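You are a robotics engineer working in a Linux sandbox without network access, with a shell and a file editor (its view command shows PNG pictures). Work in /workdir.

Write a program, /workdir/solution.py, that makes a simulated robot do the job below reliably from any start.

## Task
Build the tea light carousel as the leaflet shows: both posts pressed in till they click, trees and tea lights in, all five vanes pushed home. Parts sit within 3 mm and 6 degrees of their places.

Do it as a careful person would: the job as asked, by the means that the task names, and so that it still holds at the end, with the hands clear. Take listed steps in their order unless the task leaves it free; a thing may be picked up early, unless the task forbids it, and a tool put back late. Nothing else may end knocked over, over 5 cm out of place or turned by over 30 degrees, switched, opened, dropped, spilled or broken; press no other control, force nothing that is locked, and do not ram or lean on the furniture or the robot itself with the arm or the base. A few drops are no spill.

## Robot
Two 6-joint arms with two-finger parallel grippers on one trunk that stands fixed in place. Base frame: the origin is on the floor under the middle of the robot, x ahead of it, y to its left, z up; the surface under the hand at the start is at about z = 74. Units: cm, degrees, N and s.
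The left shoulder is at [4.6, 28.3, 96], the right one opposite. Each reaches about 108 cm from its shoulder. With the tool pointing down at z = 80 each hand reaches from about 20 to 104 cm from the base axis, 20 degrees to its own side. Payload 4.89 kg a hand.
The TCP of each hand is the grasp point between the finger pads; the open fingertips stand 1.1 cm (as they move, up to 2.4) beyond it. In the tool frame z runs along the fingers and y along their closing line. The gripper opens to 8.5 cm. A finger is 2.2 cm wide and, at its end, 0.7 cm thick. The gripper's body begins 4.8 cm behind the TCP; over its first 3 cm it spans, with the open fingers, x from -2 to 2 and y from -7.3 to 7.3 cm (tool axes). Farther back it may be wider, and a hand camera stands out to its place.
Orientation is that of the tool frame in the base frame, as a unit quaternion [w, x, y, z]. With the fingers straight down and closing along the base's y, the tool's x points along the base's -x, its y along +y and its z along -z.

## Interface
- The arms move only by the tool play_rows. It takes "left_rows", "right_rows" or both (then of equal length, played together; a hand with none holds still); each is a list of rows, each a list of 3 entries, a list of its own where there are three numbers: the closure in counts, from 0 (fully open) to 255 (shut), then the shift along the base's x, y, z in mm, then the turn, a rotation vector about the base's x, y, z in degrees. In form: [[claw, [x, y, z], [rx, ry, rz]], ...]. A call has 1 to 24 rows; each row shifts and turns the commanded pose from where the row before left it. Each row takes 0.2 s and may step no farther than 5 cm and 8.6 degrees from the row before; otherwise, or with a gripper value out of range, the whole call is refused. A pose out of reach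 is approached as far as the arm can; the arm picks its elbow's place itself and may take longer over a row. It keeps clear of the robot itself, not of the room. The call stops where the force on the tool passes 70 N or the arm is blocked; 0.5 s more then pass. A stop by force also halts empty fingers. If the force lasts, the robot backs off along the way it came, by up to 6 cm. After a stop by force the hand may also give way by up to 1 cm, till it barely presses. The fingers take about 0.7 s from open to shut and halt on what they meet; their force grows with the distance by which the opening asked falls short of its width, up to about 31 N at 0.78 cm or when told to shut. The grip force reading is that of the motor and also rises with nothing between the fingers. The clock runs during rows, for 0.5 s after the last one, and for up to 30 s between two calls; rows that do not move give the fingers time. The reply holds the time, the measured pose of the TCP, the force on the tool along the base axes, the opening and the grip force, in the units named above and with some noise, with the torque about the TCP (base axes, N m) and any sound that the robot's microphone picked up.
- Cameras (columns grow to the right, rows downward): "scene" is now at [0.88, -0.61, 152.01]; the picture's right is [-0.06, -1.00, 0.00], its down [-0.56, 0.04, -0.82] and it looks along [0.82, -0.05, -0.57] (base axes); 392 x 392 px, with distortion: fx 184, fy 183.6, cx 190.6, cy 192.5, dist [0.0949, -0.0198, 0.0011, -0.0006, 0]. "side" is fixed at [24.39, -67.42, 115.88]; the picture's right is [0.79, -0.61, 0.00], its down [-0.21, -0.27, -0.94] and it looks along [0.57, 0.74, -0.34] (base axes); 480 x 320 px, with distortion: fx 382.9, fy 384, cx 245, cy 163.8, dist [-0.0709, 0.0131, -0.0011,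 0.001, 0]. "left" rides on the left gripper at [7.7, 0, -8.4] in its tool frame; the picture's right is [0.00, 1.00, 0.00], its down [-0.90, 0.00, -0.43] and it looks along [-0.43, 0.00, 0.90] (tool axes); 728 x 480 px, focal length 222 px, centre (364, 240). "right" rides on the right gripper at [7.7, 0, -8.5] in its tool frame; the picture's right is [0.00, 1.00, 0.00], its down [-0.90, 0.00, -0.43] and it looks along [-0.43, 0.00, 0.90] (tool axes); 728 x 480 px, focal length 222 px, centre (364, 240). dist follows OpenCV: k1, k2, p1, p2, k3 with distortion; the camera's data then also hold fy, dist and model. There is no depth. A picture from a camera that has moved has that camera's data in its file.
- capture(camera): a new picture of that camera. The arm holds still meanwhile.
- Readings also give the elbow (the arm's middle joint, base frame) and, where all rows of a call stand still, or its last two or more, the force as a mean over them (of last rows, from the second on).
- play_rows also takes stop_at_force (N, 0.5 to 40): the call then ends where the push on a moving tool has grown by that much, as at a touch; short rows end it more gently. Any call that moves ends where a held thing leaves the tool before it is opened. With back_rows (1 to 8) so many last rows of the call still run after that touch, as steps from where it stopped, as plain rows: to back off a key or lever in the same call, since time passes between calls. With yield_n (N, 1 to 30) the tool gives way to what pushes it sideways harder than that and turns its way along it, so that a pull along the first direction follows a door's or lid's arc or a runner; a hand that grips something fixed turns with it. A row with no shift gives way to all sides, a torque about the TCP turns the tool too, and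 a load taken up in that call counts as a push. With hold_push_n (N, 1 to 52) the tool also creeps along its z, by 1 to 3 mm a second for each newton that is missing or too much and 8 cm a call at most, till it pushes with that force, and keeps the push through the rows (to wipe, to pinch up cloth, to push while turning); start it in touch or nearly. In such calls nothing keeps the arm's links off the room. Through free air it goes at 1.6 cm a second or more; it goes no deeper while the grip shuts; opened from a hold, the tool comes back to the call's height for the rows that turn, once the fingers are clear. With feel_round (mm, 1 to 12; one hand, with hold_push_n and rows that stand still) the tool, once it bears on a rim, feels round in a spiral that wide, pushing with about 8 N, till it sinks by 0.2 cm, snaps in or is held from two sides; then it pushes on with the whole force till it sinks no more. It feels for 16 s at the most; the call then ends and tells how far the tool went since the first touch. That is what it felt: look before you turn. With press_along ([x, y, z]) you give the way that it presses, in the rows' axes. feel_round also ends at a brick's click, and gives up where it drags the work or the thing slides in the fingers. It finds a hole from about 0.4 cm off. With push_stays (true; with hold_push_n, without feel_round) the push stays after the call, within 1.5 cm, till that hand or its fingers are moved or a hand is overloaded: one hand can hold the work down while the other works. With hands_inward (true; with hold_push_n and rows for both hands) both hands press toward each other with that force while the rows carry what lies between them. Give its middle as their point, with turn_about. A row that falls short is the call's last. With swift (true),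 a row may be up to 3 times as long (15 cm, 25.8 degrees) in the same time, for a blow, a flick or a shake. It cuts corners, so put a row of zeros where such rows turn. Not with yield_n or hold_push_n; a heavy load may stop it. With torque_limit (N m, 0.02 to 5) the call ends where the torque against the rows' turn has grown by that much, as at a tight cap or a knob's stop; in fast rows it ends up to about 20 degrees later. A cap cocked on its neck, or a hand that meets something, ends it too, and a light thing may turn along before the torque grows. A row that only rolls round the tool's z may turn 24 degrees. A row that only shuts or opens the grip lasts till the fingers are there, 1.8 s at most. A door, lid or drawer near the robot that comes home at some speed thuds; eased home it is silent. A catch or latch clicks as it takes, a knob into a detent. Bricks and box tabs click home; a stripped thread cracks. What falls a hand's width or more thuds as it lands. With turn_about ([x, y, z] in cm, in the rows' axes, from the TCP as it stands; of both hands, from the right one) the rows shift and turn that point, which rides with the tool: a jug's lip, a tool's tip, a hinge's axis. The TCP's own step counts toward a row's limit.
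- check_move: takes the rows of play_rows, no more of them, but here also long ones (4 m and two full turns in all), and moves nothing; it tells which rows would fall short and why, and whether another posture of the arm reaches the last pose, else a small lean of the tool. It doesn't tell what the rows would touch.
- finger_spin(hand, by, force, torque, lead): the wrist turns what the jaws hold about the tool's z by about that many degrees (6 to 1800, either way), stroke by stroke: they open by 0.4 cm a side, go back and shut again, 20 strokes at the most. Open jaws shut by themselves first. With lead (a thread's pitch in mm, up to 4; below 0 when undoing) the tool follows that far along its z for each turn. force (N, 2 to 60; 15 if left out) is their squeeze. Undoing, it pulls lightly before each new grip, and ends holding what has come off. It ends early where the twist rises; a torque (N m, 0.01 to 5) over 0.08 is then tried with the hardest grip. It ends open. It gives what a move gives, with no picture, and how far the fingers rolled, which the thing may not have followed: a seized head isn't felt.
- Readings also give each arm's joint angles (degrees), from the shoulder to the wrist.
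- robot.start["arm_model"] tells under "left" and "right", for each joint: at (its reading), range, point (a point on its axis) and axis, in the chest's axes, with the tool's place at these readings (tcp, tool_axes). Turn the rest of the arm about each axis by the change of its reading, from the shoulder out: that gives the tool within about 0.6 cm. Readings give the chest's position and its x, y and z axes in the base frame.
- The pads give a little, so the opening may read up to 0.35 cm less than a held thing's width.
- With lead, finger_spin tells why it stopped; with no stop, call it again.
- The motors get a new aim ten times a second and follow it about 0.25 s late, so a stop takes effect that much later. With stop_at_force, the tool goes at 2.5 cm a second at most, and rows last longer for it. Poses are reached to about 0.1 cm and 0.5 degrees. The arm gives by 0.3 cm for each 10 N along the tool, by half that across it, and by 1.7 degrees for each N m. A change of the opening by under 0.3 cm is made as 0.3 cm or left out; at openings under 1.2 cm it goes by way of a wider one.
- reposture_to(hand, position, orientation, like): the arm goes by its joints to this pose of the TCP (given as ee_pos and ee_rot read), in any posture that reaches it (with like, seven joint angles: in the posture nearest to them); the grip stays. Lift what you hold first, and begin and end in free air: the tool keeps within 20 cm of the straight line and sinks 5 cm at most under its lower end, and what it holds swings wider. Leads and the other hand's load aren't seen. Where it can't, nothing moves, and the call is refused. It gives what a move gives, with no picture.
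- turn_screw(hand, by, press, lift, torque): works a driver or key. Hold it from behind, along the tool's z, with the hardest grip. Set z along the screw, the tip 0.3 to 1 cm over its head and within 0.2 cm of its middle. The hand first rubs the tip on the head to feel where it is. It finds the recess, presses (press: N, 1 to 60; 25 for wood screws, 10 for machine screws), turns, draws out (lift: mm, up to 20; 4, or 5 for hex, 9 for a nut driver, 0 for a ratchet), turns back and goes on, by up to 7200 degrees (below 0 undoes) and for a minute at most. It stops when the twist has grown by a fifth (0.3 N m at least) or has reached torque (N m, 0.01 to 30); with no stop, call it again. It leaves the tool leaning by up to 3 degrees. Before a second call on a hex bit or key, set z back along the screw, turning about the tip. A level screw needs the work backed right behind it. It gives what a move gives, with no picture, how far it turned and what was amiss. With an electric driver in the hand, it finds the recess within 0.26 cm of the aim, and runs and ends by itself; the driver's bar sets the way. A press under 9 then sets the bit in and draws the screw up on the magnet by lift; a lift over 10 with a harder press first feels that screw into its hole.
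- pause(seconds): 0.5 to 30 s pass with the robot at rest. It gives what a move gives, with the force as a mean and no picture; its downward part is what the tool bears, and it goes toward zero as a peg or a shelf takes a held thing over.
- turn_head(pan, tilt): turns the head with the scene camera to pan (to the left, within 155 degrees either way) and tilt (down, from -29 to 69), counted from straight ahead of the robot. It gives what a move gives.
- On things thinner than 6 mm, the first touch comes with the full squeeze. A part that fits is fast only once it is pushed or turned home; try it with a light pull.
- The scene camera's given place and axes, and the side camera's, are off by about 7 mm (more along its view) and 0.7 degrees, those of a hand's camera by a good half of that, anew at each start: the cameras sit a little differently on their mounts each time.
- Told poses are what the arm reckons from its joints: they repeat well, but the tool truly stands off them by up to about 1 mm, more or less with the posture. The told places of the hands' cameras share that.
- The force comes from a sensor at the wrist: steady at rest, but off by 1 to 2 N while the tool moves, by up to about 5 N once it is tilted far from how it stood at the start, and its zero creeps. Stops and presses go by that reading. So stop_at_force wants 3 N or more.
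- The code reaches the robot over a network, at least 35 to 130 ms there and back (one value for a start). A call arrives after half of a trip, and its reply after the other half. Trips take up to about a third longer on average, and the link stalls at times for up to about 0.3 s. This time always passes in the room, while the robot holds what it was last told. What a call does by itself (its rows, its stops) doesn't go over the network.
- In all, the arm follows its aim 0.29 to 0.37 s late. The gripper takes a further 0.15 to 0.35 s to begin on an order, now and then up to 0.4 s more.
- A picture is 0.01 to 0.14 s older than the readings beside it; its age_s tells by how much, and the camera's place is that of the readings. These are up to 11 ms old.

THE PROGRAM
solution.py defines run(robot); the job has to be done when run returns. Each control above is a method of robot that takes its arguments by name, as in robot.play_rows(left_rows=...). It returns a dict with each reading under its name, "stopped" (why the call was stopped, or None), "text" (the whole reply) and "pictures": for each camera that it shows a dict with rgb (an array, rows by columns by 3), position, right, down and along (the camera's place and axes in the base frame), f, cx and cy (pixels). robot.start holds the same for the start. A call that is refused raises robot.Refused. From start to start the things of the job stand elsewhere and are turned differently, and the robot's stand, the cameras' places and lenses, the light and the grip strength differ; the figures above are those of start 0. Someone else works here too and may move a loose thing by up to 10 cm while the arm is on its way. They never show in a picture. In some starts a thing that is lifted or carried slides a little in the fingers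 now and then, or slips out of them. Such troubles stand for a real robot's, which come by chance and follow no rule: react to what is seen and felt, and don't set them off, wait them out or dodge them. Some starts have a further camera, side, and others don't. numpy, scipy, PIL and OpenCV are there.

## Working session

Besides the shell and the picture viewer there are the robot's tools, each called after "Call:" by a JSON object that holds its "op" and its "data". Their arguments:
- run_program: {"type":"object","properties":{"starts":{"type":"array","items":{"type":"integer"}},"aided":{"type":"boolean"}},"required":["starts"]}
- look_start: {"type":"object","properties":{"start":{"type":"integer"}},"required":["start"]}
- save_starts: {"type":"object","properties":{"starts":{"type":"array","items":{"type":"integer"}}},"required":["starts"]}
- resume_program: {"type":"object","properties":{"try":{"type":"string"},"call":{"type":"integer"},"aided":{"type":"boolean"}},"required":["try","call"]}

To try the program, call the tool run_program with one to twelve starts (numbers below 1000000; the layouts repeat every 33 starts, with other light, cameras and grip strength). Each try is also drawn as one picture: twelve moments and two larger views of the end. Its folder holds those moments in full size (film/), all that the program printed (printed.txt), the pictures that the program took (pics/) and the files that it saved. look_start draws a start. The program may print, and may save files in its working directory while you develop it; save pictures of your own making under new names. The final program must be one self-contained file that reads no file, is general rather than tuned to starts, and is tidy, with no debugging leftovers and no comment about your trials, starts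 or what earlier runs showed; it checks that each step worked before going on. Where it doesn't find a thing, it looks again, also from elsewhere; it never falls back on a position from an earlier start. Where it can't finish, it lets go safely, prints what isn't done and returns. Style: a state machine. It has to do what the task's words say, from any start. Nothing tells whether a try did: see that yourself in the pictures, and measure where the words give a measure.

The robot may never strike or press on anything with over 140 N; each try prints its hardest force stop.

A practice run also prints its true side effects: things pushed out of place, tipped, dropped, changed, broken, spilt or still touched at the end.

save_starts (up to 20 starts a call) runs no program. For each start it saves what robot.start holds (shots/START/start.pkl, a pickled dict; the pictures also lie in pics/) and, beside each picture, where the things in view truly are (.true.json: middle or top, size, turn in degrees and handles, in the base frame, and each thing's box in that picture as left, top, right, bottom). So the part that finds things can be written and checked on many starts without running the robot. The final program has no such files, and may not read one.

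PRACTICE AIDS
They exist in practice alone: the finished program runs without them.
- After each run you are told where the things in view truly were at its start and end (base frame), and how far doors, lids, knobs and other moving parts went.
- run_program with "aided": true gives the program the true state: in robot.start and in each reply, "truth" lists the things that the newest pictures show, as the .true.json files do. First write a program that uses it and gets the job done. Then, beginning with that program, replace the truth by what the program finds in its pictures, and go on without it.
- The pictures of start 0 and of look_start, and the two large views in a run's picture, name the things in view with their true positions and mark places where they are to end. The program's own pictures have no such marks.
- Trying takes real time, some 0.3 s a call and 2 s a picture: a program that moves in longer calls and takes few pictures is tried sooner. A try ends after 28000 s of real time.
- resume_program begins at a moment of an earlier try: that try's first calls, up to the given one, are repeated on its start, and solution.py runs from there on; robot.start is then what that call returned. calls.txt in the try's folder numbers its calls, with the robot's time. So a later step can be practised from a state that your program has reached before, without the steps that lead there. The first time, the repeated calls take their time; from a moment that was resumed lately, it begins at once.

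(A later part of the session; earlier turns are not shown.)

```bash
cd /workdir/src; sed -n 420,800p h_job.py
```

```text
        views = self.arm.look(np.array(spots), 17.0, skip=seat.bearer.body(), slant=55.0 if seat.kind in ("hub", "vane") else 38.0)
        if not self.locate_bearer(seat, views):
            raise Setback(f"the {seat.bearer.kind} is not where it was")
        self.views, self.aimed = [], seat.bearer.part.pose
        return State.PICK if seat.part else State.FIND

    def find(self):
        part = self.part
        expected = Thing(part.kind, part.pose)
        for farther in (0.0, 4.0):
            self.views = self.look_at(part, farther)
            support = self.room.settle(part, self.views)
            if support > 0.58 and self.room.could_hold(part):
                return State.PICK if self.plan else State.SHOVE
            if support < 0.35:
                break
        self.forget(part)
        self.room.phantoms.append(expected)
        raise Setback(f"the {part.kind} is not where it was")

    def shove(self):
        part, rest = self.part, self.part.pose
        self.setbacks += 1
        if self.can_grip(part):
            return State.CHOOSE
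        for spot, way in shoves(self.room, part):
            pushes = [Push(arm, part, spot, way) for arm in self.arms]
            part.pose = shifted(rest, way)
            helps = cheapest(pushes) and self.can_grip(part)
            part.pose = rest
            if helps:
                start, arm = self.get_ready(pushes).tool, self.arm
                arm.feel(shifted(start, way), 0.3, 10.0)
                back = shifted(arm.pose, -0.7 * unit(way))
                part.pose = shifted(rest, (back - start)[:3, 3])
                arm.arrive(line(arm.aim, back, 0.4) + line(back, shifted(back, APPROACH * UP), 1.0))
                self.room.settle(part, self.look_at(part, 3.0))
                return State.CHOOSE
        raise Setback(f"the {part.kind} cannot be gripped where it lies")

    def pick(self):
        arm, part, seat, hold = self.arm, self.part, self.seat, HOLDS[self.part.kind]
        plan = cheapest([Plan(arm, part, seat)])
        if not plan:
            self.setbacks += 1
            return State.CHOOSE
        part.pose = plan.pose
        arm.set_fingers(hold.width + SLACK)
        if not arm.travel(backed(part.pose @ plan.grasp, APPROACH)):
            raise Setback(f"there is no clear way to the {part.kind}")
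        view, others = arm.picture(), self.room.others(part)
        pose, support = fit(part.shape, part.pose, [view], leeway(0.1, 1.0), FINE, others)
        if support < 0.35:
            if not seat.part:
                self.forget(part)
            raise Setback(f"the {part.kind} is no longer there")
        part.pose = fit(part.shape, part.pose, self.views + [view], leeway(0.1, 1.0), FINE, others)[0]
        grasp = part.pose @ plan.grasp
        if not arm.feel(grasp, 0.4, 6.0) and apart(arm.pose, grasp)[0] > 0.3:
            arm.slide(backed(grasp, APPROACH))
            raise Setback(f"the fingers met something on their way to the {part.kind}")
        arm.grip(hold.closed)
        if not hold.least < arm.width < hold.width + 0.35:
            self.let_go()
            raise Setback(f"the fingers did not close on the {part.kind} as they should")
        arm.held = part
        arm.in_hand = arm.as_gripped = shifted(inverse(plan.grasp), carry(inverse(arm.pose), grasp[:3, 3]) * [1, 0, 1])
        if seat.part:
            self.spin = np.eye(4)
            return State.TURN_HUB
        near_seat = seat.bearer and np.linalg.norm(part.middle - carry(seat.goal, part.centre)) < 2.5
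        way = (seat.depth + HOVER) * seat.way_out if near_seat else 2.5 * UP
        arm.slide(shifted(arm.aim, way), 0.5)
        self.weigh_up_grip(arm.picture())
        return State.TRANSPORT

    def transport(self):
        arm, seat = self.arm, self.seat
        spins = HOLDS[seat.kind].spins
        spins = spins[::len(spins) // seat.symmetry]
        grasps = spins @ inverse(arm.in_hand)
        rolls = arm.kinematics.solve(seat.goal @ grasps)[0][:, 5] - arm.kinematics.solve(arm.aim)[0][5]
        costs = delivery_strain(arm, self.part, grasps, seat, give=0.25) + np.abs(rolls) / 200
        for index in np.argsort(costs)[:min(4, np.isfinite(costs).sum())]:
            self.spin = spins[index]
            if arm.travel(self.tool_at(seat.depth + HOVER + 1.5)):
                return State.ALIGN
        raise Setback(f"there is no clear way for the {seat.kind}")

    def align(self):
        arm, seat = self.arm, self.seat
        arm.slide(self.tool_at(seat.depth + HOVER), 0.5)
        view = arm.picture()
        self.weigh_up_grip(view)
        if seat.bearer and seat.kind != "hub":
            shift = 0.1 if self.misses else 0.03
            seat.bearer.move(self.aimed)
            parts = [seat.bearer.part] if seat.kind == "vane" else seat.bearer.body()
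            if self.refit(seat.bearer, parts, [view], leeway((shift, shift, 0.008), 0.15, 0.5), sigmas=WIDE[2:]) < 0.3:
                raise Setback(f"the {seat.bearer.kind} is not where it was")
        return State.INSERT

    def insert(self):
        arm, seat = self.arm, self.seat
        if seat.kind == "vane":
            nudges = TAB_NUDGES @ [UP, np.cross(UP, seat.way_out)]
        else:
            closing = self.tool_at(0)[:3, 1]
            nudges = (PEG_NUDGES + arm.bias) @ [np.cross(closing, seat.way_out), closing]
        if seat.kind == "tree" and seat.bearer:    # the hole moves outward as the turntable tips under the push
            nudges += 0.07 * yawed(seat.bearing)[:3, 0]
        hover, lead_in, beyond = (shifted(self.tool_at(gap), nudges[self.misses]) for gap in (seat.depth + HOVER, seat.depth + LEAD_IN, -1.2))
        arm.clicked = False
        if arm.arrive(line(arm.aim, hover, 0.5) + line(hover, lead_in, 0.4), touch=4.0):
            if seat.kind == "vane" and seat.bearer:
                self.feel_for_slot(beyond)
            elif seat.kind in DELICATE:
                arm.probe(beyond, 0.1, arm.force)
            else:
                arm.feel(beyond, 0.15, 4.0)
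        short, before = self.shortfall(), np.inf
        allowed = SHORTFALLS.get(seat.kind, 0.3) + kept_off(seat.kind, inverse(arm.in_hand)) / 2
        while allowed < short < before - 0.1 and seat.kind not in ("tree", *DELICATE):    # it may only have grazed the rim
            arm.feel(beyond, 0.15, 9.0 if short < seat.depth - 0.25 else 4.0)
            short, before = self.shortfall(), short
        if not seat.bearer:
            return State.RELEASE
        if short < allowed:
            if self.misses and seat.kind != "vane":
                arm.bias += 0.7 * PEG_NUDGES[self.misses]
            return {"post": State.PRESS, "vane": State.TURN_HUB}.get(seat.kind, State.RELEASE)
        if short > seat.depth + 0.35 and seat.kind != "vane":    # the part is farther from the camera than it seemed to be
            sight = (self.part.pose - arm.pose @ arm.eye.mount)[:3, 3]
            arm.as_gripped = inverse(arm.pose) @ shifted(self.part.pose, sight * (seat.depth - short) / (sight @ seat.way_out))
        arm.slide(shifted(arm.aim, (max(seat.depth - short, 0) + HOVER) * seat.way_out), 0.4)
        self.misses += 1
        if self.misses == len(nudges):
            raise Setback(f"the {seat.kind} does not go in")
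        return State.ALIGN

    def press(self):
        arm = self.arm
        for pose in line(arm.aim, shifted(arm.aim, -1.8 * self.seat.way_out), 0.2):
            if not arm.clicked:
                arm.play([pose], still=2)
        return State.RELEASE

    def turn_hub(self):
        arm, seat, hub = self.arm, self.seat, self.seat.bearer
        seat.part, seat.home, self.part.pose = self.part, True, seat.goal
        centre = (self.base.part.pose @ hub.bearer.place @ hub.place)[:3, 3]
        hub.move(yawed(heading(hub.part.pose[:3, 0]), centre))
        turns = np.arange(-99, 100, 3)
        hubs = np.array([hub.part.pose @ yawed(angle) for angle in turns])
        tools = hubs @ seat.place @ inverse(arm.in_hand)
        steps = np.array([backed(tools, by) for by in (0, APPROACH)])
        blocked = turns[np.isinf(strain(arm, steps, HOLDS["vane"].width + SLACK, hub.load())) & (turns != 0)]
        limits = blocked[blocked < 0].max(initial=-102) + 3, blocked[blocked > 0].min(initial=102) - 3
        wishes = [wrap(SLOT_BEARING - slot.bearing) for slot in hub.borne if not slot.home]
        wishes = wishes or [wrap(bearing - seat.bearing) for bearing in LAST_BEARINGS]
        angle = np.clip(min(wishes, key=lambda wish: abs(wish - np.clip(wish, *limits))), *limits)
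        poses = line(arm.aim, self.tool_at(0), 0.2, 1.5)
        for pose in line(hub.part.pose, hub.part.pose @ yawed(angle), 1.0, 3.0):
            hub.move(pose)
            poses.append(self.tool_at(0))
        arm.play(poses, still=2)
        arm.probe(self.tool_at(-0.9), 0.12, arm.force)
        arm.play(line(arm.aim, shifted(arm.pose, 0.33 * seat.way_out), 0.1))
        return State.RELEASE

    def release(self):
        self.let_go()
        if not self.seat.bearer:
            self.setbacks += 1
            return State.CHOOSE
        return State.CHECK

    def check(self):
        seat = self.seat
        seat.part, self.part.pose = self.part, seat.rest
        seat.home = seat.kind == "post" and self.arm.clicked
        if not seat.home and not self.verify(seat):
            raise Setback(f"the {seat.kind} is not in its place")
        if seat.kind == "post" and not self.arm.clicked and not seat.pushes:
            return State.PRESS_ON_TOP
        fitted = len(self.base.load())
        self.setbacks = 0 if fitted > self.record else self.setbacks + 1
        self.record = max(self.record, fitted)
        return State.CHOOSE

    def press_on_top(self):
        start, arm = self.get_ready(self.pushes_on(self.seat)).tool, self.arm
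        arm.clicked = False
        for force in (20.0, 30.0, 40.0):
            if not arm.clicked:
                arm.feel(shifted(start, -6.0 * UP), 0.25, force)
        arm.slide(start)
        if not arm.clicked:
            print("the post took a full push without a click")
        self.seat.pushes += 1
        return State.CHECK

    def push_home(self):
        seat, balls = self.seat, gripper_balls(0)
        start = self.get_ready(self.pushes_on(seat)).tool
        arm, goal = self.arm, shifted(start, -4.6 * seat.way_out)
        poses = line(arm.aim, goal, 0.1)
        gaps = np.array([seat.part.clearance(carry(pose, balls[:, :3]), balls[:, 3]).min() for pose in poses])
        arm.slide(poses[np.argmax(gaps < 0.4)], 0.4)
        rest = arm.force
        arm.probe(goal, 0.08, rest)
        rise = seat.goal[:3, :3] @ (0, 0.6, 0.4)    # a sagging vane jams in its slot till its tip is raised
        arm.play(line(arm.aim, shifted(arm.aim, rise + 0.04 * seat.way_out), 0.12), still=2)
        arm.probe(shifted(goal, rise), 0.08, rest)
        arm.play(line(arm.aim, shifted(arm.aim, 0.7 * seat.way_out), 0.08))
        arm.arrive(line(arm.aim, start, 0.5) + line(start, shifted(start, APPROACH * UP), 1.0))
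        return State.GAUGE

    def gauge(self):
        self.gauge_vanes()
        return State.FINISH if all(seat.home for seat in self.seats) else State.CHOOSE

    # ----------------------------------------------------------------------- the end, and setbacks

    def inspect(self):
        views = self.arm.look(carry(self.base.part.pose, circle(4.0, 2.5, 4)), 24.0, skip=[self.base.part], slant=55.0)
        if not self.locate(self.base, views):
            return State.SURVEY
        for seat in self.seats:
            if seat.part and seat.kind == "turntable":
                self.locate(seat, views)
            elif seat.part and seat.kind in ("tree", "light") and not self.sits_home(seat, views)[0]:
                self.verify(seat)
        if self.hub.part:
            self.gauge_vanes()
        if not all(seat.part for seat in self.seats):
            return State.SURVEY
        return State.FINISH if all(seat.home for seat in self.seats) else State.CHOOSE

    def recover(self):
        arm = self.arm
        if not self.calibrated:
            return State.FIND_BOARD if self.setbacks < MAX_SETBACKS else State.FINISH
        if arm.held and self.seat.part is arm.held:
            return State.RELEASE
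        if arm.held:
            grasps = HOLDS[self.part.kind].spins @ inverse(arm.in_hand)
            places = [place for place in resting_places(self.room, self.part) if np.isfinite(delivery_strain(arm, self.part, grasps, place)).any()]
            if not places:
                return State.FINISH
            self.seat, self.misses = places[(self.setbacks - 1) % len(places)], 0
            return State.TRANSPORT
        if self.setbacks >= MAX_SETBACKS:
            return State.FINISH
        return State.INSPECT if self.seats[2].part and self.setbacks == 1 else State.SURVEY

    def after_drop(self):
        part, seat = self.part, self.seat
        part.pose = self.arm.pose @ self.arm.in_hand
        self.let_go()
        if seat.bearer and seat.misfit(part.pose)[0] < seat.depth + HOVER + 0.5:
            return State.CHECK
        self.forget(part)
        return State.RECOVER

    def finish(self):
        undone = [seat.kind for seat in self.seats[1:] if not seat.home]
        print("not fitted: " + ", ".join(undone) if undone else "the carousel is built")
        arm = self.arm
        if arm.held:
            middle = carry(arm.aim @ arm.in_hand, arm.held.centre)
            for spot in roomy_spots(self.room, arm.held):
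                if arm.travel(shifted(arm.aim, spot + 12 * UP - middle)):
                    break
            arm.feel(shifted(arm.aim, -25 * UP), 0.3, 4.0)
            self.let_go()
        arm.park()
        return State.DONE


def run(robot):
    Job(robot).run()
```

```bash
cd /workdir/src; cat f_arm.py
```

```text
# --------------------------------------------------------------------------- the arm

FULL_WIDTH = 8.5
LINK_RADIUS = 5.2
ROUTE_GAP = 1.6            # wanted between the arm and anything else, away from a route's ends
ROUTE_HEIGHT = 8.0         # wanted between the TCP and the mat, away from a route's ends
LIGHT_PUSH = 1.2           # the loose base stands firm against this force at the hub
PARK = np.array([44.0, 44.0, 104.0])


class Setback(Exception):
    """A step went wrong in a way that calls for a fresh look."""


class Dropped(Setback):
    """The part has left the fingers."""


class Arm:
    """One arm: its moves, its fingers and its camera."""

    def __init__(self, robot, hand, room):
        self.robot, self.hand, self.room = robot, hand, room
        self.side = 1 if hand == "left" else -1
        self.kinematics = Kinematics(robot.start, hand)
        self.eye = Eye()
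        self.reading = robot.start
        self.aim = self.pose
        self.claw = 0
        self.held = None
        self.in_hand = self.as_gripped = None
        self.clicked = False
        self.bias = np.array([0.02, 0.0])    # how far beyond and beside its seat a part has to be aimed

    @property
    def pose(self):
        w, x, y, z = self.reading[self.hand + "_ee_rot"]
        return frame(Rotation.from_quat([x, y, z, w]).as_matrix(), self.reading[self.hand + "_ee_pos"])

    @property
    def width(self):
        return self.reading[self.hand + "_width"]

    @property
    def force(self):
        return np.array(self.reading.get(self.hand + "_mean force", self.reading[self.hand + "_force"]))

    def play(self, poses, still=0, touch=None):
        """Plays a row for each pose. Tells whether the tool got there without the touch that was looked out for."""
        poses = list(poses)
        poses += [poses[-1] if poses else self.aim] * still
        options = {"stop_at_force": touch} if touch else {}
        for first in range(0, len(poses), 24):
            chain = [self.aim] + poses[first:first + 24]
            rows = [[self.claw, (10 * (B[:3, 3] - A[:3, 3])).tolist(), turn_of(B[:3, :3] @ A[:3, :3].T).tolist()]
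                    for A, B in zip(chain, chain[1:])]
            self.reading = self.robot.play_rows(**{self.hand + "_rows": rows}, **options)
            self.aim = chain[-1]
            self.clicked |= any(row.startswith("heard") and ("snap" in row or "click" in row) for row in self.reading["text"].splitlines())
            stopped = self.reading["stopped"]
            if stopped or apart(self.aim, self.pose)[0] > 2.5:
                way = unit(chain[-1][:3, 3] - chain[0][:3, 3])
                self.aim = shifted(self.aim, way * (way @ (self.pose - self.aim)[:3, 3])) if touch else self.pose
            if self.held and ("left the tool" in (stopped or "") or self.width < HOLDS[self.held.kind].least):
                raise Dropped(f"the {self.held.kind} slipped out of the fingers")
            if stopped and not touch:
                raise Setback(stopped)
            if stopped:
                return False
        return True

    def arrive(self, poses, touch=None):
        """Like play, for poses that end in free air: it makes sure that the tool stands at the last one."""
        for _ in range(3):
            if not self.play(poses, still=2, touch=touch):
                return False
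            distance, angle = apart(poses[-1], self.pose)
            if distance < 0.14 and angle < 0.8:
                self.aim = blend(self.aim, self.pose, 0.3)
                break
            self.aim = self.pose
            poses = line(self.aim, poses[-1], 1.0)
        if distance > 0.5 or angle > 2.5:
            raise Setback("the arm did not get where it was sent")
        return True

    def slide(self, goal, step=1.0):
        self.arrive(line(self.aim, goal, step))

    def feel(self, goal, step, touch):
        """Moves straight toward goal; tells whether it got there without meeting anything."""
        return self.play(line(self.aim, goal, step), touch=touch)

    def probe(self, goal, step, rest):
        """Moves toward goal till a light resistance is met; the force is weighed against rest after each step."""
        way = unit((goal - self.aim)[:3, 3])
        for pose in line(self.aim, goal, step):
            if (rest - self.force) @ way < LIGHT_PUSH:
                self.play([pose], still=2)

    def relax(self):
        """Stops pushing on what the tool bears on."""
        self.play(line(self.aim, self.pose, 0.5))

    def set_fingers(self, width):
        self.claw = int(np.clip(round((FULL_WIDTH - width) * 30), 0, 255))

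    def grip(self, width):
        self.set_fingers(width)
        self.play([], still=2)

    def picture(self):
        return View(self.robot.capture(camera=self.hand)["pictures"][self.hand], self.eye, self.width)

    def judge(self, poses, width, skip=(), load=None):
        """For tool poses: the postures, the margin of reach, and the gap to each obstacle.

        load is a part's shape and its pose in the tool frame.
        """
        balls = gripper_balls(width)
        balls[:, 3] += np.where(balls[:, 2] < fingertip(width) - 3.5, 0.4, 0)
        if load:
            shape, in_hand = load
            balls = np.vstack([balls, np.column_stack([carry(in_hand, shape.balls[:, :3]), shape.balls[:, 3]])])
        q, reach = self.kinematics.solve(poses)
        joints = self.kinematics.place(q)[1]
        links = np.concatenate([joints, (joints[..., 1:, :] + joints[..., :-1, :]) / 2], -2)
        centres = np.concatenate([balls[:, :3] @ np.swapaxes(poses[..., :3, :3], -1, -2) + poses[..., None, :3, 3], links], -2)
        radii = np.concatenate([balls[:, 3], np.full(links.shape[-2], LINK_RADIUS)])
        other_hand = np.linalg.norm(centres[..., :2] - PARK[:2] * [1, -self.side], axis=-1) - radii - 16
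        return q, np.minimum(reach, other_hand.min(-1)), self.room.gaps(centres, radii, skip)

    def leg(self, A, B):
        """Poses from A to B with the TCP on the straight line and the wrist's joints turning evenly."""
        distance, angle = apart(A, B)
        (a, b), _ = self.kinematics.solve(np.array([A, B]))
        if angle < 20 and abs(a[5] - b[5]) < 120:
            return np.array(line(A, B, 1.0))
        shares = np.linspace(0, 1, 2 + int(max(distance, np.abs(b - a)[[0, 3, 4, 5]].sum() / 3.5)))[1:, None]
        poses = self.kinematics.place(a + shares * (b - a))[0]
        poses[:, :3, 3] = A[:3, 3] + shares * (B[:3, 3] - A[:3, 3])
        poses[-1] = B
        return poses

    def route(self, goal, width):
        """The shortest of some simple ways to goal that keeps clear of everything, as legs of poses with their reach and gaps."""
        skip = (self.held,)
        load = self.held and (self.held.shape, self.in_hand)
        ends = np.array([self.aim, goal])
        _, end_reach, end_gaps = self.judge(ends, width, skip, load)
        end_gaps = np.minimum(0.7 * end_gaps, end_gaps - 0.1)
        gates = []
        for end in ends:
            home = unit((self.kinematics.shoulder - end[:3, 3]) * [1, 1, 0])
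            offsets = [rise * UP + back * home for rise, back in
                       ((0, 0), (2, 0), (4, 0), (8, 0), (14, 0), (21, 0), (4, 4), (9, 7), (16, 10), (23, 12), (1, 8), (4, 16), (0, 24))]
            gates.append([shifted(end, offset) for offset in offsets + [-6 * end[:3, 2], -12 * end[:3, 2]]])
        judged = {}

        def clear_leg(key, A, B, roomy):
            if key not in judged:
                poses = self.leg(A, B)
                judged[key] = poses, *self.judge(poses, width, skip, load)[1:]
            poses, reach, gaps = judged[key]
            away = np.linalg.norm(poses[:, None, :3, 3] - ends[:, :3, 3], axis=2)
            wanted = np.minimum((end_gaps[:, None] + 0.2 * roomy * away).min(2), ROUTE_GAP if roomy else ROUTE_GAP / 2)
            lowest = np.minimum((ends[:, 2, 3] - 0.5 + 0.4 * away).min(1), self.room.mat + ROUTE_HEIGHT)
            return np.all(gaps >= wanted) and np.all(poses[:, 2, 3] > lowest) and reach.min() > min(0.1, end_reach.min() - 0.1)

        def length(pair):
            stops = np.array([ends[0], gates[0][pair[0]], gates[1][pair[1]], ends[1]])[:, :3, 3]
            return np.linalg.norm(np.diff(stops, axis=0), axis=1).sum()

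        for roomy in (True, False):    # if need be, the first and last legs may pass closer to things
            for i, j in sorted(np.ndindex(len(gates[0]), len(gates[1])), key=length):
                legs = [((i, None), ends[0], gates[0][i], roomy)] * (i > 0) + [((None, j), gates[1][j], ends[1], roomy)] * (j > 0)
                if all(clear_leg(*leg) for leg in legs + [((i, j), gates[0][i], gates[1][j], True)]):
                    return [judged[key] for key in ((i, None), (i, j), (None, j)) if key in judged]
        return None

    def travel(self, goal):
        """Goes to goal by a clear route, slowly where it is close to something. Tells whether there is a route."""
        legs = self.route(goal, self.width if self.held else max(self.width, FULL_WIDTH - self.claw / 30))
        if not legs:
            return False
        rows, last = [], self.aim
        for poses, _, gaps in legs:
            steps = np.clip(1.3 * gaps.min(0), 1.0, 3.2 if self.held else 4.6)
            for pose, following, step in zip(poses, poses[1:], steps):
                distance, angle = apart(last, following)
                if distance > step or angle > 8.4:
                    rows += line(last, pose, 4.9, 8.5)
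                    last = pose
            rows += line(last, poses[-1], 4.9, 8.5) + [poses[-1]]
            last = poses[-1]
        self.arrive(rows[:-1])
        return True

    def park(self):
        goal = frame(tool_turn(0, 10), PARK * [1, self.side, 1])
        self.set_fingers(FULL_WIDTH)
        if apart(self.aim, goal)[0] > 1.0 and not self.travel(goal):
            raise Setback(f"the {self.hand} arm has no clear way back")

    def picture_from(self, poses):
        """A list with a picture from the first of these tool poses that can be reached, or an empty one."""
        _, reach, gaps = self.judge(np.array(poses), FULL_WIDTH)
        for pose in np.array(poses)[(reach > 0.5) & (gaps.min(0) > 2.2)]:
            if self.travel(pose):
                return [self.picture()]
        return []

    def look(self, spots, distance, count=2, skip=(), slant=38.0, rolling=False):
        """Pictures of some spots from about that distance and slant, each from another side."""
        middle = spots.mean(0)
        ahead = heading(middle - self.kinematics.shoulder)
        turns = np.array([tool_turn(ahead + yaw, pitch, roll) for yaw in range(-75, 76, 25)
                          for pitch in range(0, 61, 15) for roll in (0, -75, 75, -150, 150)])
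        ranges = np.repeat(distance * np.array([1.0, 1.25, 1.6]), len(turns))
        turns = np.tile(turns, (3, 1, 1))
        sights = turns @ turn([0, -11, 0])[:, 2]
        eyes = middle - ranges[:, None] * sights
        poses = np.array([frame(R, eye - R @ MOUNT[:3, 3]) for R, eye in zip(turns, eyes)])
        q, reach, gaps = self.judge(poses, FULL_WIDTH)
        lines = spots[:, None, None] + np.arange(1.0, 12.0, 0.8)[:, None] * unit(eyes - spots[:, None])[:, :, None]
        hidden = np.mean(self.room.gaps(lines, 0.0, skip).min(0) < 0.25, 0)
        cost = 3 * (ranges / distance - 1) + 5 * hidden + np.abs(np.degrees(np.arccos(-sights[:, 2])) - slant) / 30
        cost[(reach < 0.8) | (gaps.min(0) < 2.2)] = np.inf
        self.set_fingers(FULL_WIDTH)
        views = []
        for _ in range(count + 6):
            best = np.argmin(cost + np.abs(q - self.kinematics.solve(self.aim)[0]).sum(1) / 300)
            if len(views) == count or np.isinf(cost[best]):
                break
            if self.travel(poses[best]):
                if self.width < FULL_WIDTH - 0.3:
                    self.grip(FULL_WIDTH)
                views.append(self.picture())
                cost += 3 * np.exp(-np.degrees(np.arccos(np.clip(sights @ sights[best], -1, 1))) / 30)
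                cost += 4 * rolling * np.exp(-np.abs(q[:, 5] - q[best, 5]) / 50)
            cost[best] = np.inf
        return views
```

```bash
cd /workdir/src; cat g_plan.py; cat z_debug.py
```

```text
# --------------------------------------------------------------------------- grasps and seats

SLACK = 1.1                # how much wider than the part the fingers open
APPROACH = 4.0             # the last stretch to a part, along the fingers
HOVER = 1.0                # how far before its seat a part is lined up
CUP_SQUEEZE = 0.38         # a tea light's thin cup gets only this much, for about 8 N
SIDE_PLAY = {"light": 0.2, "hub": 0.4, "vane": 0.3}


def from_above(pitch, low):
    """A grip on an upright part with the pads' lowest corner at height low, just before the axis."""
    before = np.interp(pitch, [0, 20, 45], [PAD_HALF, 0.4, 0.3])
    return from_aside(pitch, low, 2 * PAD_HALF * np.cos(np.radians(pitch)) - before, abs(pitch - 25) / 40)


def from_aside(pitch, low, beyond, cost):
    """A grip with the pads' lowest corner at height low and their other corner that far beyond the axis."""
    c, s = np.cos(np.radians(pitch)), np.sin(np.radians(pitch))
    return pitch, (beyond - PAD_HALF * c, 0, low + PAD_HALF * s), cost


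def by_edges(pitch, depth, cost):
    """A grip on a vane's straight edges with the pads' lowest corner that far below its middle plane."""
    return pitch, (5.9, 0, PAD_HALF * abs(np.sin(np.radians(pitch))) - depth), cost


class Hold:
    """The grips that suit a kind of part, as tool poses (grip, side, 4, 4) in its frame.

    A grip is given as the tool's pitch, the place of the fingertips and a cost.
    """

    def __init__(self, kind, width, sides, grips):
        self.width, self.spins = width, np.array([yawed(360 / sides * side) for side in range(sides)])
        self.closed = width - CUP_SQUEEZE if kind == "light" else 0.0
        self.least = max(width - 0.55, self.closed + 0.1)
        balls = gripper_balls(width + SLACK)
        poses, costs = [], []
        for pitch, tip, cost in grips:
            for roll in (0, 180):
                R = tool_turn(0, pitch, roll)
                pose = frame(R, np.array(tip) - fingertip(width) * R[:, 2])
                if np.min(SHAPES[kind].distance(carry(pose, balls[:, :3])) - balls[:, 3]) > 0.2:
                    poses.append(pose)
                    costs.append(cost + roll / 180 * (5.0 if kind == "vane" else 0.7))
        self.poses, self.costs = self.spins @ np.array(poses)[:, None], np.array(costs)[:, None]


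HOLDS = {kind: Hold(kind, *rest) for kind, *rest in [
    ("turntable", 2.15, 30, [from_above(pitch, DISC + 0.25) for pitch in (0, 15, 30, 45)]),
    ("tree", 2.2, 30, [from_above(pitch, TREE_PEG + 0.18) for pitch in (0, 15, 30, 45)]
     + [from_aside(pitch, low, beyond, 1.5 + 6 * (0.95 - beyond))
        for pitch, low in ((54, 0.42), (60, 0.46), (66, 0.5)) for beyond in (0.71, 0.79, 0.87, 0.95)]
     + [from_aside(pitch, 0.1, beyond, 3 * (0.75 - beyond)) for pitch in (75, 87, 99, 111) for beyond in (0.45, 0.75)]),
    ("light", 3.8, 30, [from_above(pitch, 0.7) for pitch in (0, 15, 30, 45)]),
    ("post", 1.4, 30, [from_aside(pitch, low, beyond, abs(pitch - 45) / 30 + 1.5 * (1.5 - beyond))
                       for pitch in (30, 45, 60, 75, 90) for low in (6.5, 9.0) for beyond in (1.5, 0.65)]),
    ("bridge", 2.6, 2, [from_above(pitch, 0.15) for pitch in (0, 10, 20, 30, 40)]),
    ("spindle", 1.0, 30, [from_aside(pitch, 11.2, beyond, abs(pitch - 55) / 30 + 1.5 * (1.4 - beyond))
                          for pitch in (30, 42, 55, 68, 85) for beyond in (1.4, 0.44)]),
    ("hub", 5.2, 30, [from_above(pitch, 0.3) for pitch in (0, 15, 30, 45)]),
    ("vane", 3.6, 1, [by_edges(pitch, 0.55 + abs(pitch) / 150, abs(pitch - 6) / 12) for pitch in (-12, 0, 6, 12, 18, 24)]
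     + [by_edges(0, 0.3, 2.0), by_edges(0, 0.12, 4.0)])]}


def kept_off(kind, grasps):
    """By how much the fingertips, landing on the turntable, keep a tree from going all the way in."""
    tips = grasps[..., 2, 3] + fingertip(HOLDS[kind].width) * grasps[..., 2, 2] - PAD_HALF * np.abs(grasps[..., 2, 0])
    return np.maximum(TREE_PEG - tips, 0) * (kind == "tree")


def backed(tool, by):
    """Tool poses drawn back along the fingers."""
    return tool @ frame(None, (0, 0, -by))


def strain(arm, tools, width, skip, give=0.0):
    """How tight the worst of a series (step, ..., 4, 4) of tool poses is in reach and room; infinite where it fails."""
    cost = np.full(tools.shape[1:-2], np.inf)
    within = arm.kinematics.solve(tools)[1].min(0) > 0.3 - give
    if within.any():
        _, reach, gaps = arm.judge(tools[:, within], width, skip)
        tight = 3 * np.exp(-reach / 2) + np.exp(-gaps / 0.4).sum(0)
        cost[within] = np.where(gaps.min(0) > -0.05 - give, tight, np.inf).max(0)
    return cost


def delivery_strain(arm, part, grasps, seat, give=0.0):
    """The strain of taking a part to its seat with these grasps, letting go and drawing back."""
    width, short = HOLDS[part.kind].width, kept_off(part.kind, grasps) * (seat.depth > 0)
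    grasps = shifted(grasps, (short + 0.1 * (short > 0))[..., None] * UP)
    tools = np.array([stop @ grasps for stop in seat.stops()])
    leaving = np.array([backed(tools[-1], by) for by in (0, APPROACH / 2, APPROACH)])
    cost = np.maximum(strain(arm, tools, width, [part], give), strain(arm, leaving, width + SLACK, [part], give))
    return np.where(short < 0.4 + give / 2, cost, np.inf)


class Plan:
    """The best grasp by which an arm can take a part to a seat or, without one, just hold it."""

    def __init__(self, arm, part, seat=None):
        self.arm, self.part, self.seat, self.cost = arm, part, seat, np.inf
        hold = HOLDS[part.kind]
        ends = [part.pose] + [part.pose @ END_FOR_END] * (part.kind == "spindle" and part.tilt > 45)
        takings = [hold.costs + strain(arm, np.array([backed(pose @ hold.poses, by) for by in (0, APPROACH / 2, APPROACH)]),
                                       hold.width + SLACK, [part]) for pose in ends]
        if np.isinf(takings).all():
            return
        delivery = delivery_strain(arm, part, hold.poses, seat) if seat else np.zeros(hold.poses.shape[:2])
        last_roll = arm.kinematics.solve((seat.goal if seat else part.pose) @ hold.poses)[0][..., 5]
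        for pose, taking in zip(ends, takings):
            first_roll = arm.kinematics.solve(pose @ hold.poses)[0][..., 5]
            for spin in range(0, len(hold.spins), len(hold.spins) // seat.symmetry) if seat else [0]:
                costs = taking + np.roll(delivery, -spin, 1) + np.abs(first_roll - np.roll(last_roll, -spin, 1)) / 200
                if costs.min() < self.cost:
                    self.cost, self.pose = costs.min(), pose
                    self.grasp = hold.poses[np.unravel_index(costs.argmin(), costs.shape)]


def cheapest(plans):
    """The best of some plans, or None if none of them works."""
    best = min(plans, key=lambda plan: plan.cost, default=None)
    return best if best and np.isfinite(best.cost) else None


class Push:
    """The best pose from which an arm's shut fingertips, starting at a spot, can push a part the given way.

    A vane jams in its slot unless it is pushed along its middle, so it is met with one edge of the fingers.
    A part that slides along the ground is met with their lowest corners.
    """

    TURNS = np.array([tool_turn(yaw, pitch, roll) for pitch in (0, 10, 20, 30)
                      for yaw in range(-90, 91, 30) for roll in range(-80, 100, 20)])
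    CORNERS = gripper_balls(0)[:8, :3][np.abs(gripper_balls(0)[:8, 1]) > 0]

    def __init__(self, arm, part, spot, way, by_edge=False):
        self.arm, self.part, self.way = arm, part, way
        ways = unit(way) @ self.TURNS
        costs = 6 * np.abs(np.arccos(ways[:, 2]) - np.arccos(-UP @ unit(way))) + self.TURNS[:, 2, 2] + 1
        contacts = np.tile(fingertip(0) * UP, (len(ways), 1))
        if by_edge:
            contacts = self.CORNERS[np.argmax(ways @ self.CORNERS.T, 1)] - 1.1 * UP
            costs += np.abs(np.degrees(np.arctan2(np.abs(ways[:, 1]), np.abs(ways[:, 0]))) - 35) ** 2 / 150
        elif not way[2]:
            heights = self.TURNS[:, 2] @ self.CORNERS.T
            lowest = heights < heights.min(1, keepdims=True) + 0.05
            contacts = lowest @ self.CORNERS / lowest.sum(1, keepdims=True)
            costs += 8 * np.abs(ways[:, 0] * ways[:, 1])
        tools = np.array([frame(R, spot - R @ contact) for R, contact in zip(self.TURNS, contacts)])
        costs += np.maximum(strain(arm, np.array([tools, shifted(tools, APPROACH * UP)]), 0.0, []),
                            strain(arm, shifted(tools, way)[None], 0.0, [part]))
        costs += np.abs(arm.kinematics.solve(tools)[0][:, 5] - arm.kinematics.solve(arm.aim)[0][5]) / 200
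        self.cost, self.tool = costs.min(), tools[costs.argmin()]


def shoves(room, part):
    """Where the shut fingertips can start, and their way from there, to slide a part to more room; the best first."""
    centres, radii = carry(part.pose, part.shape.balls[:, :3]), part.shape.balls[:, 3]
    ways = np.array(circle(3.0, 0, 12) + circle(6.0, 0, 12))
    askew = np.abs(ways[:, 0] * ways[:, 1]) / np.sum(ways ** 2, 1)
    ways = carry(yawed(heading(part.pose[:3, part.half.argmax()])), ways)
    gaps = room.gaps(centres + np.linspace(0, 1, 9)[:, None, None, None] * ways[:, None], radii, [part])
    before, after = (np.abs(carry(inverse(room.board.pose), part.middle + by)[..., :2]) for by in (0, ways))
    free = np.all(gaps > np.minimum(gaps[:, :1], 0) - 0.15, (0, 1)) & np.all(after <= np.maximum(before, MAT_HALF - 2), 1)
    gains = np.minimum((room.elbow_room(centres + ways[:, None], part) - radii).min(1), FAR) - 4 * askew
    height = np.min(centres[:, 2] - radii) + min(0.4, 0.7 * part.half.min())
    for way in ways[free][np.argsort(-gains[free])]:
        along, across = np.array([unit(way), np.cross(UP, unit(way))]) @ (centres - part.middle).T
        spot = part.middle + (np.min((along - radii)[np.abs(across) < radii + PAD_HALF]) - 1.6) * unit(way)
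        yield np.array([*spot[:2], height]), way + 0.7 * unit(way)


class Seat:
    """The place of one part in the frame of the part that bears it, and how deep it goes in there.

    A part in a tight seat is fitted to the pictures as one with its bearer.
    """

    def __init__(self, kind, bearer, place, depth, symmetry=30, tight=False):
        self.kind, self.bearer, self.place, self.depth = kind, bearer, place, depth
        self.symmetry, self.tight = symmetry, tight
        self.part, self.home, self.pushes = None, False, 0
        self.borne = []
        if bearer:
            bearer.borne.append(self)

    @property
    def goal(self):
        return self.bearer.part.pose @ self.place

    @property
    def rest(self):
        """The pose of the part once it is let go."""
        return self.goal @ VANE_SAG if self.kind == "vane" else self.goal

    @property
    def way_out(self):
        return self.goal[:3, 0 if self.kind == "vane" else 2]

    @property
    def bearing(self):
        """The heading at which the seat lies from its bearer's axis."""
        return heading((self.goal - self.bearer.part.pose)[:3, 3])

    @property
    def standout(self):
        """How far the part stands out of the seat."""
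        return self.way_out @ (self.part.pose - self.goal)[:3, 3]

    def drawn(self, by):
        return shifted(self.goal, by * self.way_out)

    def stops(self):
        return [self.drawn(by) for by in (self.depth + HOVER + 1.5, self.depth, 0)]

    def load(self):
        """The part in this seat with all that it bears."""
        return [self.part] + [part for seat in self.borne if seat.part for part in seat.load()]

    def body(self):
        return [self.part] + [seat.part for seat in self.borne if seat.part and seat.tight]

    def vacate(self):
        self.part, self.home, self.pushes = None, False, 0
        for seat in self.borne:
            seat.vacate()

    def move(self, pose):
        change = pose @ inverse(self.part.pose)
        for part in self.load():
            part.pose = change @ part.pose

    def misfit(self, pose):
        """By how many cm and degrees a part at this pose is off the seat."""
        middle = Thing(self.kind, pose).centre
        off = carry(pose, middle) - carry(self.rest, middle)
        along = off @ self.way_out
        across = np.linalg.norm(off - along * self.way_out) - SIDE_PLAY.get(self.kind, 0.1)
        return max(abs(along), across), angle_between(pose[:3, 2], self.rest[:3, 2])

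    def holds(self, pose):
        distance, angle = self.misfit(pose)
        return distance < 0.28 and angle < 7.0


class RestingPlace:
    """A free spot on the mat where a part can be put down, to be taken up again in a better way."""

    depth, way_out, bearer, part = 0.0, UP, None, None

    def __init__(self, part, spot, yaw):
        lying = part.kind in ("post", "spindle") or (part.kind == "tree" and part.tilt > 45)
        R = turn([0, 0, yaw]) @ turn([0, LYING_TILT[part.kind] if lying else 0, 0])
        balls = part.shape.balls
        height = {"vane": 0.75, "post": 1.5, "spindle": 1.5}.get(part.kind, -np.min(balls[:, :3] @ R[2] - balls[:, 3]))
        self.goal = frame(R, spot - R @ part.centre * [1, 1, 0] + height * UP)
        self.kind, self.symmetry = part.kind, len(HOLDS[part.kind].spins)

    def drawn(self, by):
        return shifted(self.goal, by * UP)

    def stops(self):
        return [self.drawn(by) for by in (HOVER + 1.5, 0.1)]


def roomy_spots(room, part):
    """A few spots on the mat that have room for a part, nearest the robot's middle first."""
    grid = lattice(*(np.arange(3 - half, half - 2.9, 2.0) for half in MAT_HALF), [0.0])
    spots = carry(room.board.pose, grid)
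    spare = room.elbow_room(spots + 0.5 * UP, part) - np.linalg.norm(part.half)
    score = np.where(spare > 0.8, np.minimum(spare, 5.0) - np.linalg.norm(spots[:, :2], axis=1) / 10, -np.inf)
    for _ in range(5):
        if np.isfinite(score.max()):
            spot = spots[score.argmax()]
            score[np.linalg.norm(spots - spot, axis=1) < 7] = -np.inf
            yield spot


def resting_places(room, part):
    yaws = (180, 150, 210, 120, 240) if part.kind in LYING_TILT else (0,) if part.kind == "vane" else (90,)
    return (RestingPlace(part, spot, yaw) for spot in roomy_spots(room, part) for yaw in yaws)


def leaflet():
    """The seats in the leaflet's order, from the base up."""
    base = Seat("base", None, None, 0)
    turntable = Seat("turntable", base, yawed(90, BEARING_TOP * UP), PIN, symmetry=2)
    trees = [Seat("tree", turntable, frame(None, (x, 0, DISC - TREE_PEG)), TREE_PEG, tight=True) for x in (-TREE_SPAN, TREE_SPAN)]
    lights = [Seat("light", base, frame(None, (x, 0, CUP_FLOOR)), CUP_RIM) for x in (-CUP_SPAN, CUP_SPAN)]
    posts = [Seat("post", base, frame(None, (0, y, -POST_PEG)), POST_PEG, tight=True) for y in (-POST_SPAN, POST_SPAN)]
    bridge_height = POST_SHOULDER - POST_PEG
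    bridge = Seat("bridge", base, yawed(90, bridge_height * UP), POST_PEG, symmetry=2, tight=True)
    spindle = Seat("spindle", base, frame(None, SPINDLE_FOOT * UP), bridge_height + BRIDGE_THICKNESS - SPINDLE_FOOT)
    hub = Seat("hub", spindle, frame(None, (SPINDLE_LENGTH - HUB_BORE) * UP), HUB_BORE)
    vanes = [Seat("vane", hub, slot_frame(i) @ frame(None, (-SLOT_DEPTH, 0, 0)), SLOT_DEPTH, symmetry=1, tight=True) for i in range(5)]
    return [base, turntable, *trees, *lights, *posts, bridge, spindle, hub, *vanes]


# ---- development wrapper
import pickle, time, os, traceback
np.set_printoptions(suppress=True, linewidth=200, precision=2)
RESUME = None
STOP = 5
LOG = open('log.txt', 'w'); DBG = dict(n=0, truth=[], views=[], fits=[], t0=time.time(), sim=0)
def note(*a): print(*a, file=LOG, flush=True)
class Spy:
    def __init__(s, r): s.r = r; s.Refused = r.Refused; s.start = r.start
    def play_rows(s, **k):
        o = s.r.play_rows(**k); DBG['n'] += 1; DBG['sim'] = o['time']; h = 'left' if 'left_rows' in k else 'right'
        ex = [l for l in o['text'].split('\n') if not l.startswith(('time', 'left', 'right', 'chest', 'head'))]
        if o['stopped'] or ex or DBG.get('v'): note('    #%d' % DBG['n'], h[0], len(k[h + '_rows']), o[h + '_ee_pos'], o.get(h + '_mean force', o[h + '_force']), 'w', o[h + '_width'], (o['stopped'] or '')[:60], ' | '.join(ex)[:100] if not o['stopped'] else '')
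        return o
    def capture(s, **k):
        o = s.r.capture(**k); DBG['n'] += 1; DBG['truth'] = o.get('truth') or []; return o
_pic = Arm.picture
def _picture(s):
    v = _pic(s); v.n = DBG['n']; v.hand = s.hand; cv2.imwrite('v%03d.png' % v.n, v.rgb[:, :, ::-1].astype(np.uint8)); return v
Arm.picture = _picture
_play = Arm.play
def _p(s, poses, still=0, touch=None):
    poses = list(poses); q0 = s.kinematics.solve(s.aim)[0]; r = _play(s, poses, still, touch)
    if poses and r and not touch and DBG['state'] not in ('PRESS',):
        d, a = apart(poses[-1], s.pose)
        if d > 0.3 or a > 1.5:
            q, m = s.kinematics.solve(np.array(poses)); note('    #%d OFF %.2f %.1f' % (DBG['n'], d, a), len(poses), 'from', q0.round(), 'want', poses[-1][:3, 3], q[-1].round(), 'm%.1f' % m.min(), 'got', s.pose[:3, 3], s.kinematics.solve(s.pose)[0].round(), s.reading[s.hand + '_joint angles'], [l for l in s.reading['text'].split('\n') if 'allow' in l or 'short' in l])
    return r
Arm.play = _p
def true_of(kind, p):
    c = [t for t in DBG['truth'] if kind in t['name'].split()[-1]]
    if not c: return ''
    t = min(c, key=lambda t: np.linalg.norm(p - t['centre'])); return 'true %s t%s y%s' % (np.array(t['centre']), t.get('tilt'), t.get('yaw'))
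def plain(sh): return [(m.kind, m.pose.copy()) for m in sh.members] if isinstance(sh, Group) else [(next(k for k in SHAPES if SHAPES[k] is sh), np.eye(4))]
_fit = fit; _settle = settle; _best = best_fit; depth = [0]
def rec(tag, sh, guess, views, others, res, prior=None):
    if depth[0] or not views: return
    m = plain(sh); th = Thing(m[0][0], res[0] @ m[0][1]); g = Thing(m[0][0], guess @ m[0][1])
    DBG['fits'].append(dict(tag=tag, state=DBG['state'], members=m, guess=guess, prior=prior, pose=res[0], support=res[1], others=[(o.kind, o.pose.copy()) for o in others], views=[(v.n, v.hand, v.tool, v.eye.mount.copy(), v.width, v.f, v.centre, v.eye.cast) for v in views], truth=DBG['truth']))
    note('   f%d %s %s%s v%s s%.2f %s t%.1f y%.0f d%s r%.1f' % (len(DBG['fits']) - 1, tag, th.kind, '+%d' % (len(m) - 1) if len(m) > 1 else '', [v.n for v in views], res[1], th.middle, th.tilt, heading(th.pose[:3, 0]), th.middle - g.middle, apart(th.pose, g.pose)[1]), true_of(th.kind, th.middle))
def nested(f, *a):
    depth[0] += 1
    try: return f(*a)
    finally: depth[0] -= 1
def fit(sh, guess, views, prior, sigmas=FINE, others=(), start=None):
    r = nested(_fit, sh, guess, views, prior, sigmas, others, start)
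    if start is None: rec('fit', sh, guess, views, others, r, prior)
    return r
_weigh = Job.weigh_up_grip
def _w(s, v):
    a = s.arm.in_hand; _weigh(s, v); d = apart(a @ frame(None, s.part.centre), s.arm.in_hand @ frame(None, s.part.centre))
    if d[0] > 0.2 or d[1] > 3: note('   SLIP %.2f %.1f' % d, s.part.middle, 't%.1f' % s.part.tilt, true_of(s.part.kind, s.part.middle))
Job.weigh_up_grip = _w
def best_fit(sh, guesses, views, prior, sigmas, others):
    r = nested(_best, sh, guesses, views, prior, sigmas, others); rec('best', sh, min(guesses, key=lambda g: apart(g, r[0])[1]), views, others, r, prior); return r
def settle(kind, rough, views, others):
    r = nested(_settle, kind, rough, views, others)
    if DBG['state'] != 'IDENTIFY' or r[1] > 0.4: rec('settle', SHAPES[kind], rough, views, others, r)
    return r
def snapshot(j):
    P = j.room.parts; r = j.room
    return dict(room=(r.table, r.table_edge, r.board.pose, r.clutter_corner), parts=[(p.kind, p.pose.copy()) for p in P], seats=[(P.index(s.part) if s.part in P else None, s.home) for s in j.seats], arms=[(a.eye.mount, a.eye.cast, a.claw, a.aim) for a in j.arms], arm=j.arms.index(j.arm))
def restore(j, folder, call):
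    D = pickle.load(open('/workdir/runs/%s/dbg.pkl' % folder, 'rb')); d = D['snaps'][call]; r = j.room
    r.table, r.table_edge, b, r.clutter_corner = d['room']; r.board = Thing('board', b); r.clutter = D['clutter'].astype(np.float32); r.parts = [Thing(k, frame(Rotation.from_matrix(T[:3, :3]).as_matrix(), T[:3, 3])) for k, T in d['parts']]
    for s, (i, h) in zip(j.seats, d['seats']): s.part = None if i is None else r.parts[i]; s.home = h
    for a, x in zip(j.arms, d['arms']): a.eye.mount, a.eye.cast, a.claw, a.aim = x
    j.record = len(j.base.load())
    j.arm = j.arms[d['arm']]; j.calibrated = True; DBG['n'] = call
def run(robot):
    spy = Spy(robot); state = State.FIND_BOARD; snaps = {}
    resumed = robot.start.get('time', 9) > 1
    if resumed:
        spy.start = dict(pickle.load(open('/workdir/runs/%s/dbg.pkl' % RESUME[0], 'rb'))['start'], **robot.start); spy.start.update({k: v for k, v in robot.pause(seconds=0.5).items()})
    j = Job(spy)
    if resumed: restore(j, *RESUME); DBG['n'] += 1; state = State.CHOOSE
    try:
        while state is not State.DONE:
            DBG['state'] = state.name; DBG['v'] = state.name in ('INSERT', 'PRESS', 'TURN_HUB', 'PRESS_ON_TOP', 'PUSH_HOME')
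            if state is State.CHOOSE: snaps[DBG['n']] = snapshot(j)
            note('#%d %s sim%.0f real%.0f' % (DBG['n'], state.name, DBG['sim'], time.time() - DBG['t0']))
            n = j.setbacks; last = state; state = j.step(state)
            if j.setbacks > n: note('  !!! SETBACK in', last.name, j.setbacks)
            if last is State.CHOOSE and j.plan: note('   plan', j.arm.hand, j.part.kind, j.part.middle, '->', j.seat.goal[:3, 3], 'cost %.1f pitch %.0f' % (j.plan.cost, angle_between(j.plan.grasp[:3, 2], -UP)))
            if last is State.ALIGN and state is State.INSERT: note('   target', j.tool_at(j.seat.depth)[:3, 3], 'way', j.seat.way_out)
            if last is State.INSERT and state is State.ALIGN: note('  !!! MISS', j.part.kind); print('miss', j.part.kind, end='; ')
            if j.setbacks > STOP or time.time() - DBG['t0'] > 6000: print('too long'); break
    except Exception:
        print(traceback.format_exc()[-700:]); note(traceback.format_exc())
    print('calls %d sim %.0f real %.0f' % (DBG['n'], DBG['sim'], time.time() - DBG['t0']))
    pickle.dump(dict(snaps=snaps, fits=DBG['fits'], clutter=j.room.clutter.astype(np.float16), start={k: v for k, v in spy.start.items() if k != 'pictures'}), open('dbg.pkl', 'wb'))
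```

```bash
cd /workdir/src; grep -n -i "vane\|slot\|HUB" b_shapes.py a_head.py; cat t_f1.py; cat t_sw.py; ls /workdir/runs | tail -14
```

```text
b_shapes.py:153:HUB_RADIUS, HUB_HEIGHT, HUB_BORE = 2.6, 2.0, 1.3
b_shapes.py:154:SLOT_HEIGHT, SLOT_SLANT, SLOT_DEPTH = 1.0, 30.0, 1.33
b_shapes.py:155:VANE_LENGTH, TAB = 8.2, 1.45
b_shapes.py:156:VANE_SAG = frame(turn([0, 2.2, -3.0]), (0, 0.04, 0.03))    # how a vane hangs in the play of its slot
b_shapes.py:216:def slot_frame(index):
b_shapes.py:217:    """A slot's mouth in the hub's frame: x points outward and z is the normal of the vane that it takes."""
b_shapes.py:218:    return yawed(72 * index) @ frame(turn([SLOT_SLANT, 0, 0]), (HUB_RADIUS, 0, SLOT_HEIGHT))
b_shapes.py:221:def hub_shape():
b_shapes.py:222:    r, h = HUB_RADIUS, HUB_HEIGHT
b_shapes.py:226:        slot = slot_frame(index)
b_shapes.py:230:            points = carry(slot, np.column_stack([0 * flat[:, 0], flat]))
b_shapes.py:231:            points -= np.outer(r - np.sqrt(2 * r * r - np.sum(points[:, :2] ** 2, 1)), slot[:3, 0])
b_shapes.py:233:            inward = slot[:3, :3] @ [0, a[1] - b[1], b[0] - a[0]]
b_shapes.py:238:def vane_shape():
b_shapes.py:240:    half = [(0, 0.47), (0.2, 0.6), (TAB, 0.6), (TAB, 0.93), (TAB + 0.25, 1.18), (4.47, 1.8), (7.95, 1.79), (VANE_LENGTH, 1.59)]
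b_shapes.py:249:          "post": post_shape(), "bridge": bridge_shape(), "spindle": spindle_shape(), "hub": hub_shape(),
b_shapes.py:250:          "vane": vane_shape()}
import re,sys,numpy as np
def nums(s): return np.array([float(x) for x in re.findall(r'-?\d+\.?\d*',s)])
L=open('/workdir/runs/%03d_start%s/log.txt'%(int(sys.argv[1]),sys.argv[2])).read().split('\n')
for want in sys.argv[3:]:
    i=next(k for k,l in enumerate(L) if l.startswith('#%s INSERT'%want)); m=re.match(r'\s+target \[(.*?)\] way \[(.*?)\]',L[i-1]); tg,way=nums(m[1]),nums(m[2]); side=np.cross([0,0,1],way); up=np.cross(way,side)
    out=[];f0=None
    for l in L[i+1:]:
        m=re.match(r'\s+#\d+ [lr] \d+ \[(.*?)\] \[(.*?)\]',l)
        if not m:
            if l.startswith('#') and 'TURN' not in l: break
            out.append('|'); continue
        p,f=nums(m[1])-tg,nums(m[2]); f0=f if f0 is None else f0; f=f-f0
        out.append('d%.2f z%.2f F(%.1f %.1f %.1f)'%(-p@way,p@up,f@way,f@side,f@up))
    print(want,'; '.join(out))
import re,sys,numpy as np
np.set_printoptions(suppress=True,precision=2,linewidth=200)
def nums(s): return np.array([float(x) for x in re.findall(r'-?\d+\.?\d*',s)])
for start in sys.argv[2:]:
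  L=open('/workdir/runs/%03d_start%s/log.txt'%(int(sys.argv[1]),start)).read().split('\n'); print('START',start)
  cur=None;st=None;rows=[]
  for l in L:
    m=re.match(r'\s+plan (\w+) (\w+) ',l)
    if m: cur=m[2]
    if cur!='vane': continue
    m=re.match(r'#(\d+) (\w+)',l)
    if m:
        if st=='INSERT' and rows and abs(way[2])<0.5:
            P=np.array([r[0] for r in rows]); F=np.array([r[1] for r in rows]); d=-(P-tg)@way; side=np.cross([0,0,1],way); z=(P-tg)[:,2]+d*way[2]; s=(P-tg)@side
            c=np.argmax((F-F[0])@way>1.0) if ((F-F[0])@way>1.0).any() else -1
            k=np.argmax(d>0.6) if (d>0.6).any() else len(d)-2
            print('  #%s v %s | h %s | first z%.2f s%.2f contact d%.2f | at %d/%d z%.2f s%.2f d%.2f -> %s'%(n,est,bear,z[2],s[2],d[c],k,len(d),z[k],s[k],d.max(),m[2][:4]))
        st=m[2]; n=m[1]; rows=[]
    m=re.search(r'f\d+ (fit|best) (\S+) v\S+ s(\S+) \[(.*?)\] t(\S+) y(\S+) d.*true \[(.*?)\] t(\S+) y(\S+)',l)
    if m and st=='ALIGN':
        dy=(float(m[6])-float(m[9])+36)%72-36
        s='%s e%s t%s/%s dy%.0f'%(m[3],(nums(m[4])-nums(m[7])).round(1),m[5],m[8],dy)
        if m[1]=='fit': est=s; bear=''
        else: bear=s
    m=re.match(r'\s+target \[(.*?)\] way \[(.*?)\]',l)
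    if m: tg,way=nums(m[1]),nums(m[2])
    m=re.match(r'\s+#\d+ [lr] \d+ \[(.*?)\] \[(.*?)\]',l)
    if m and st=='INSERT': rows.append((nums(m[1]),nums(m[2])))
048_start16
048_start17
048_start18
048_start19
048_start20
048_start21
049_start19
050_start19
051_start19
051_start25
051_start26
051_start27
051_start28
051_start29
```

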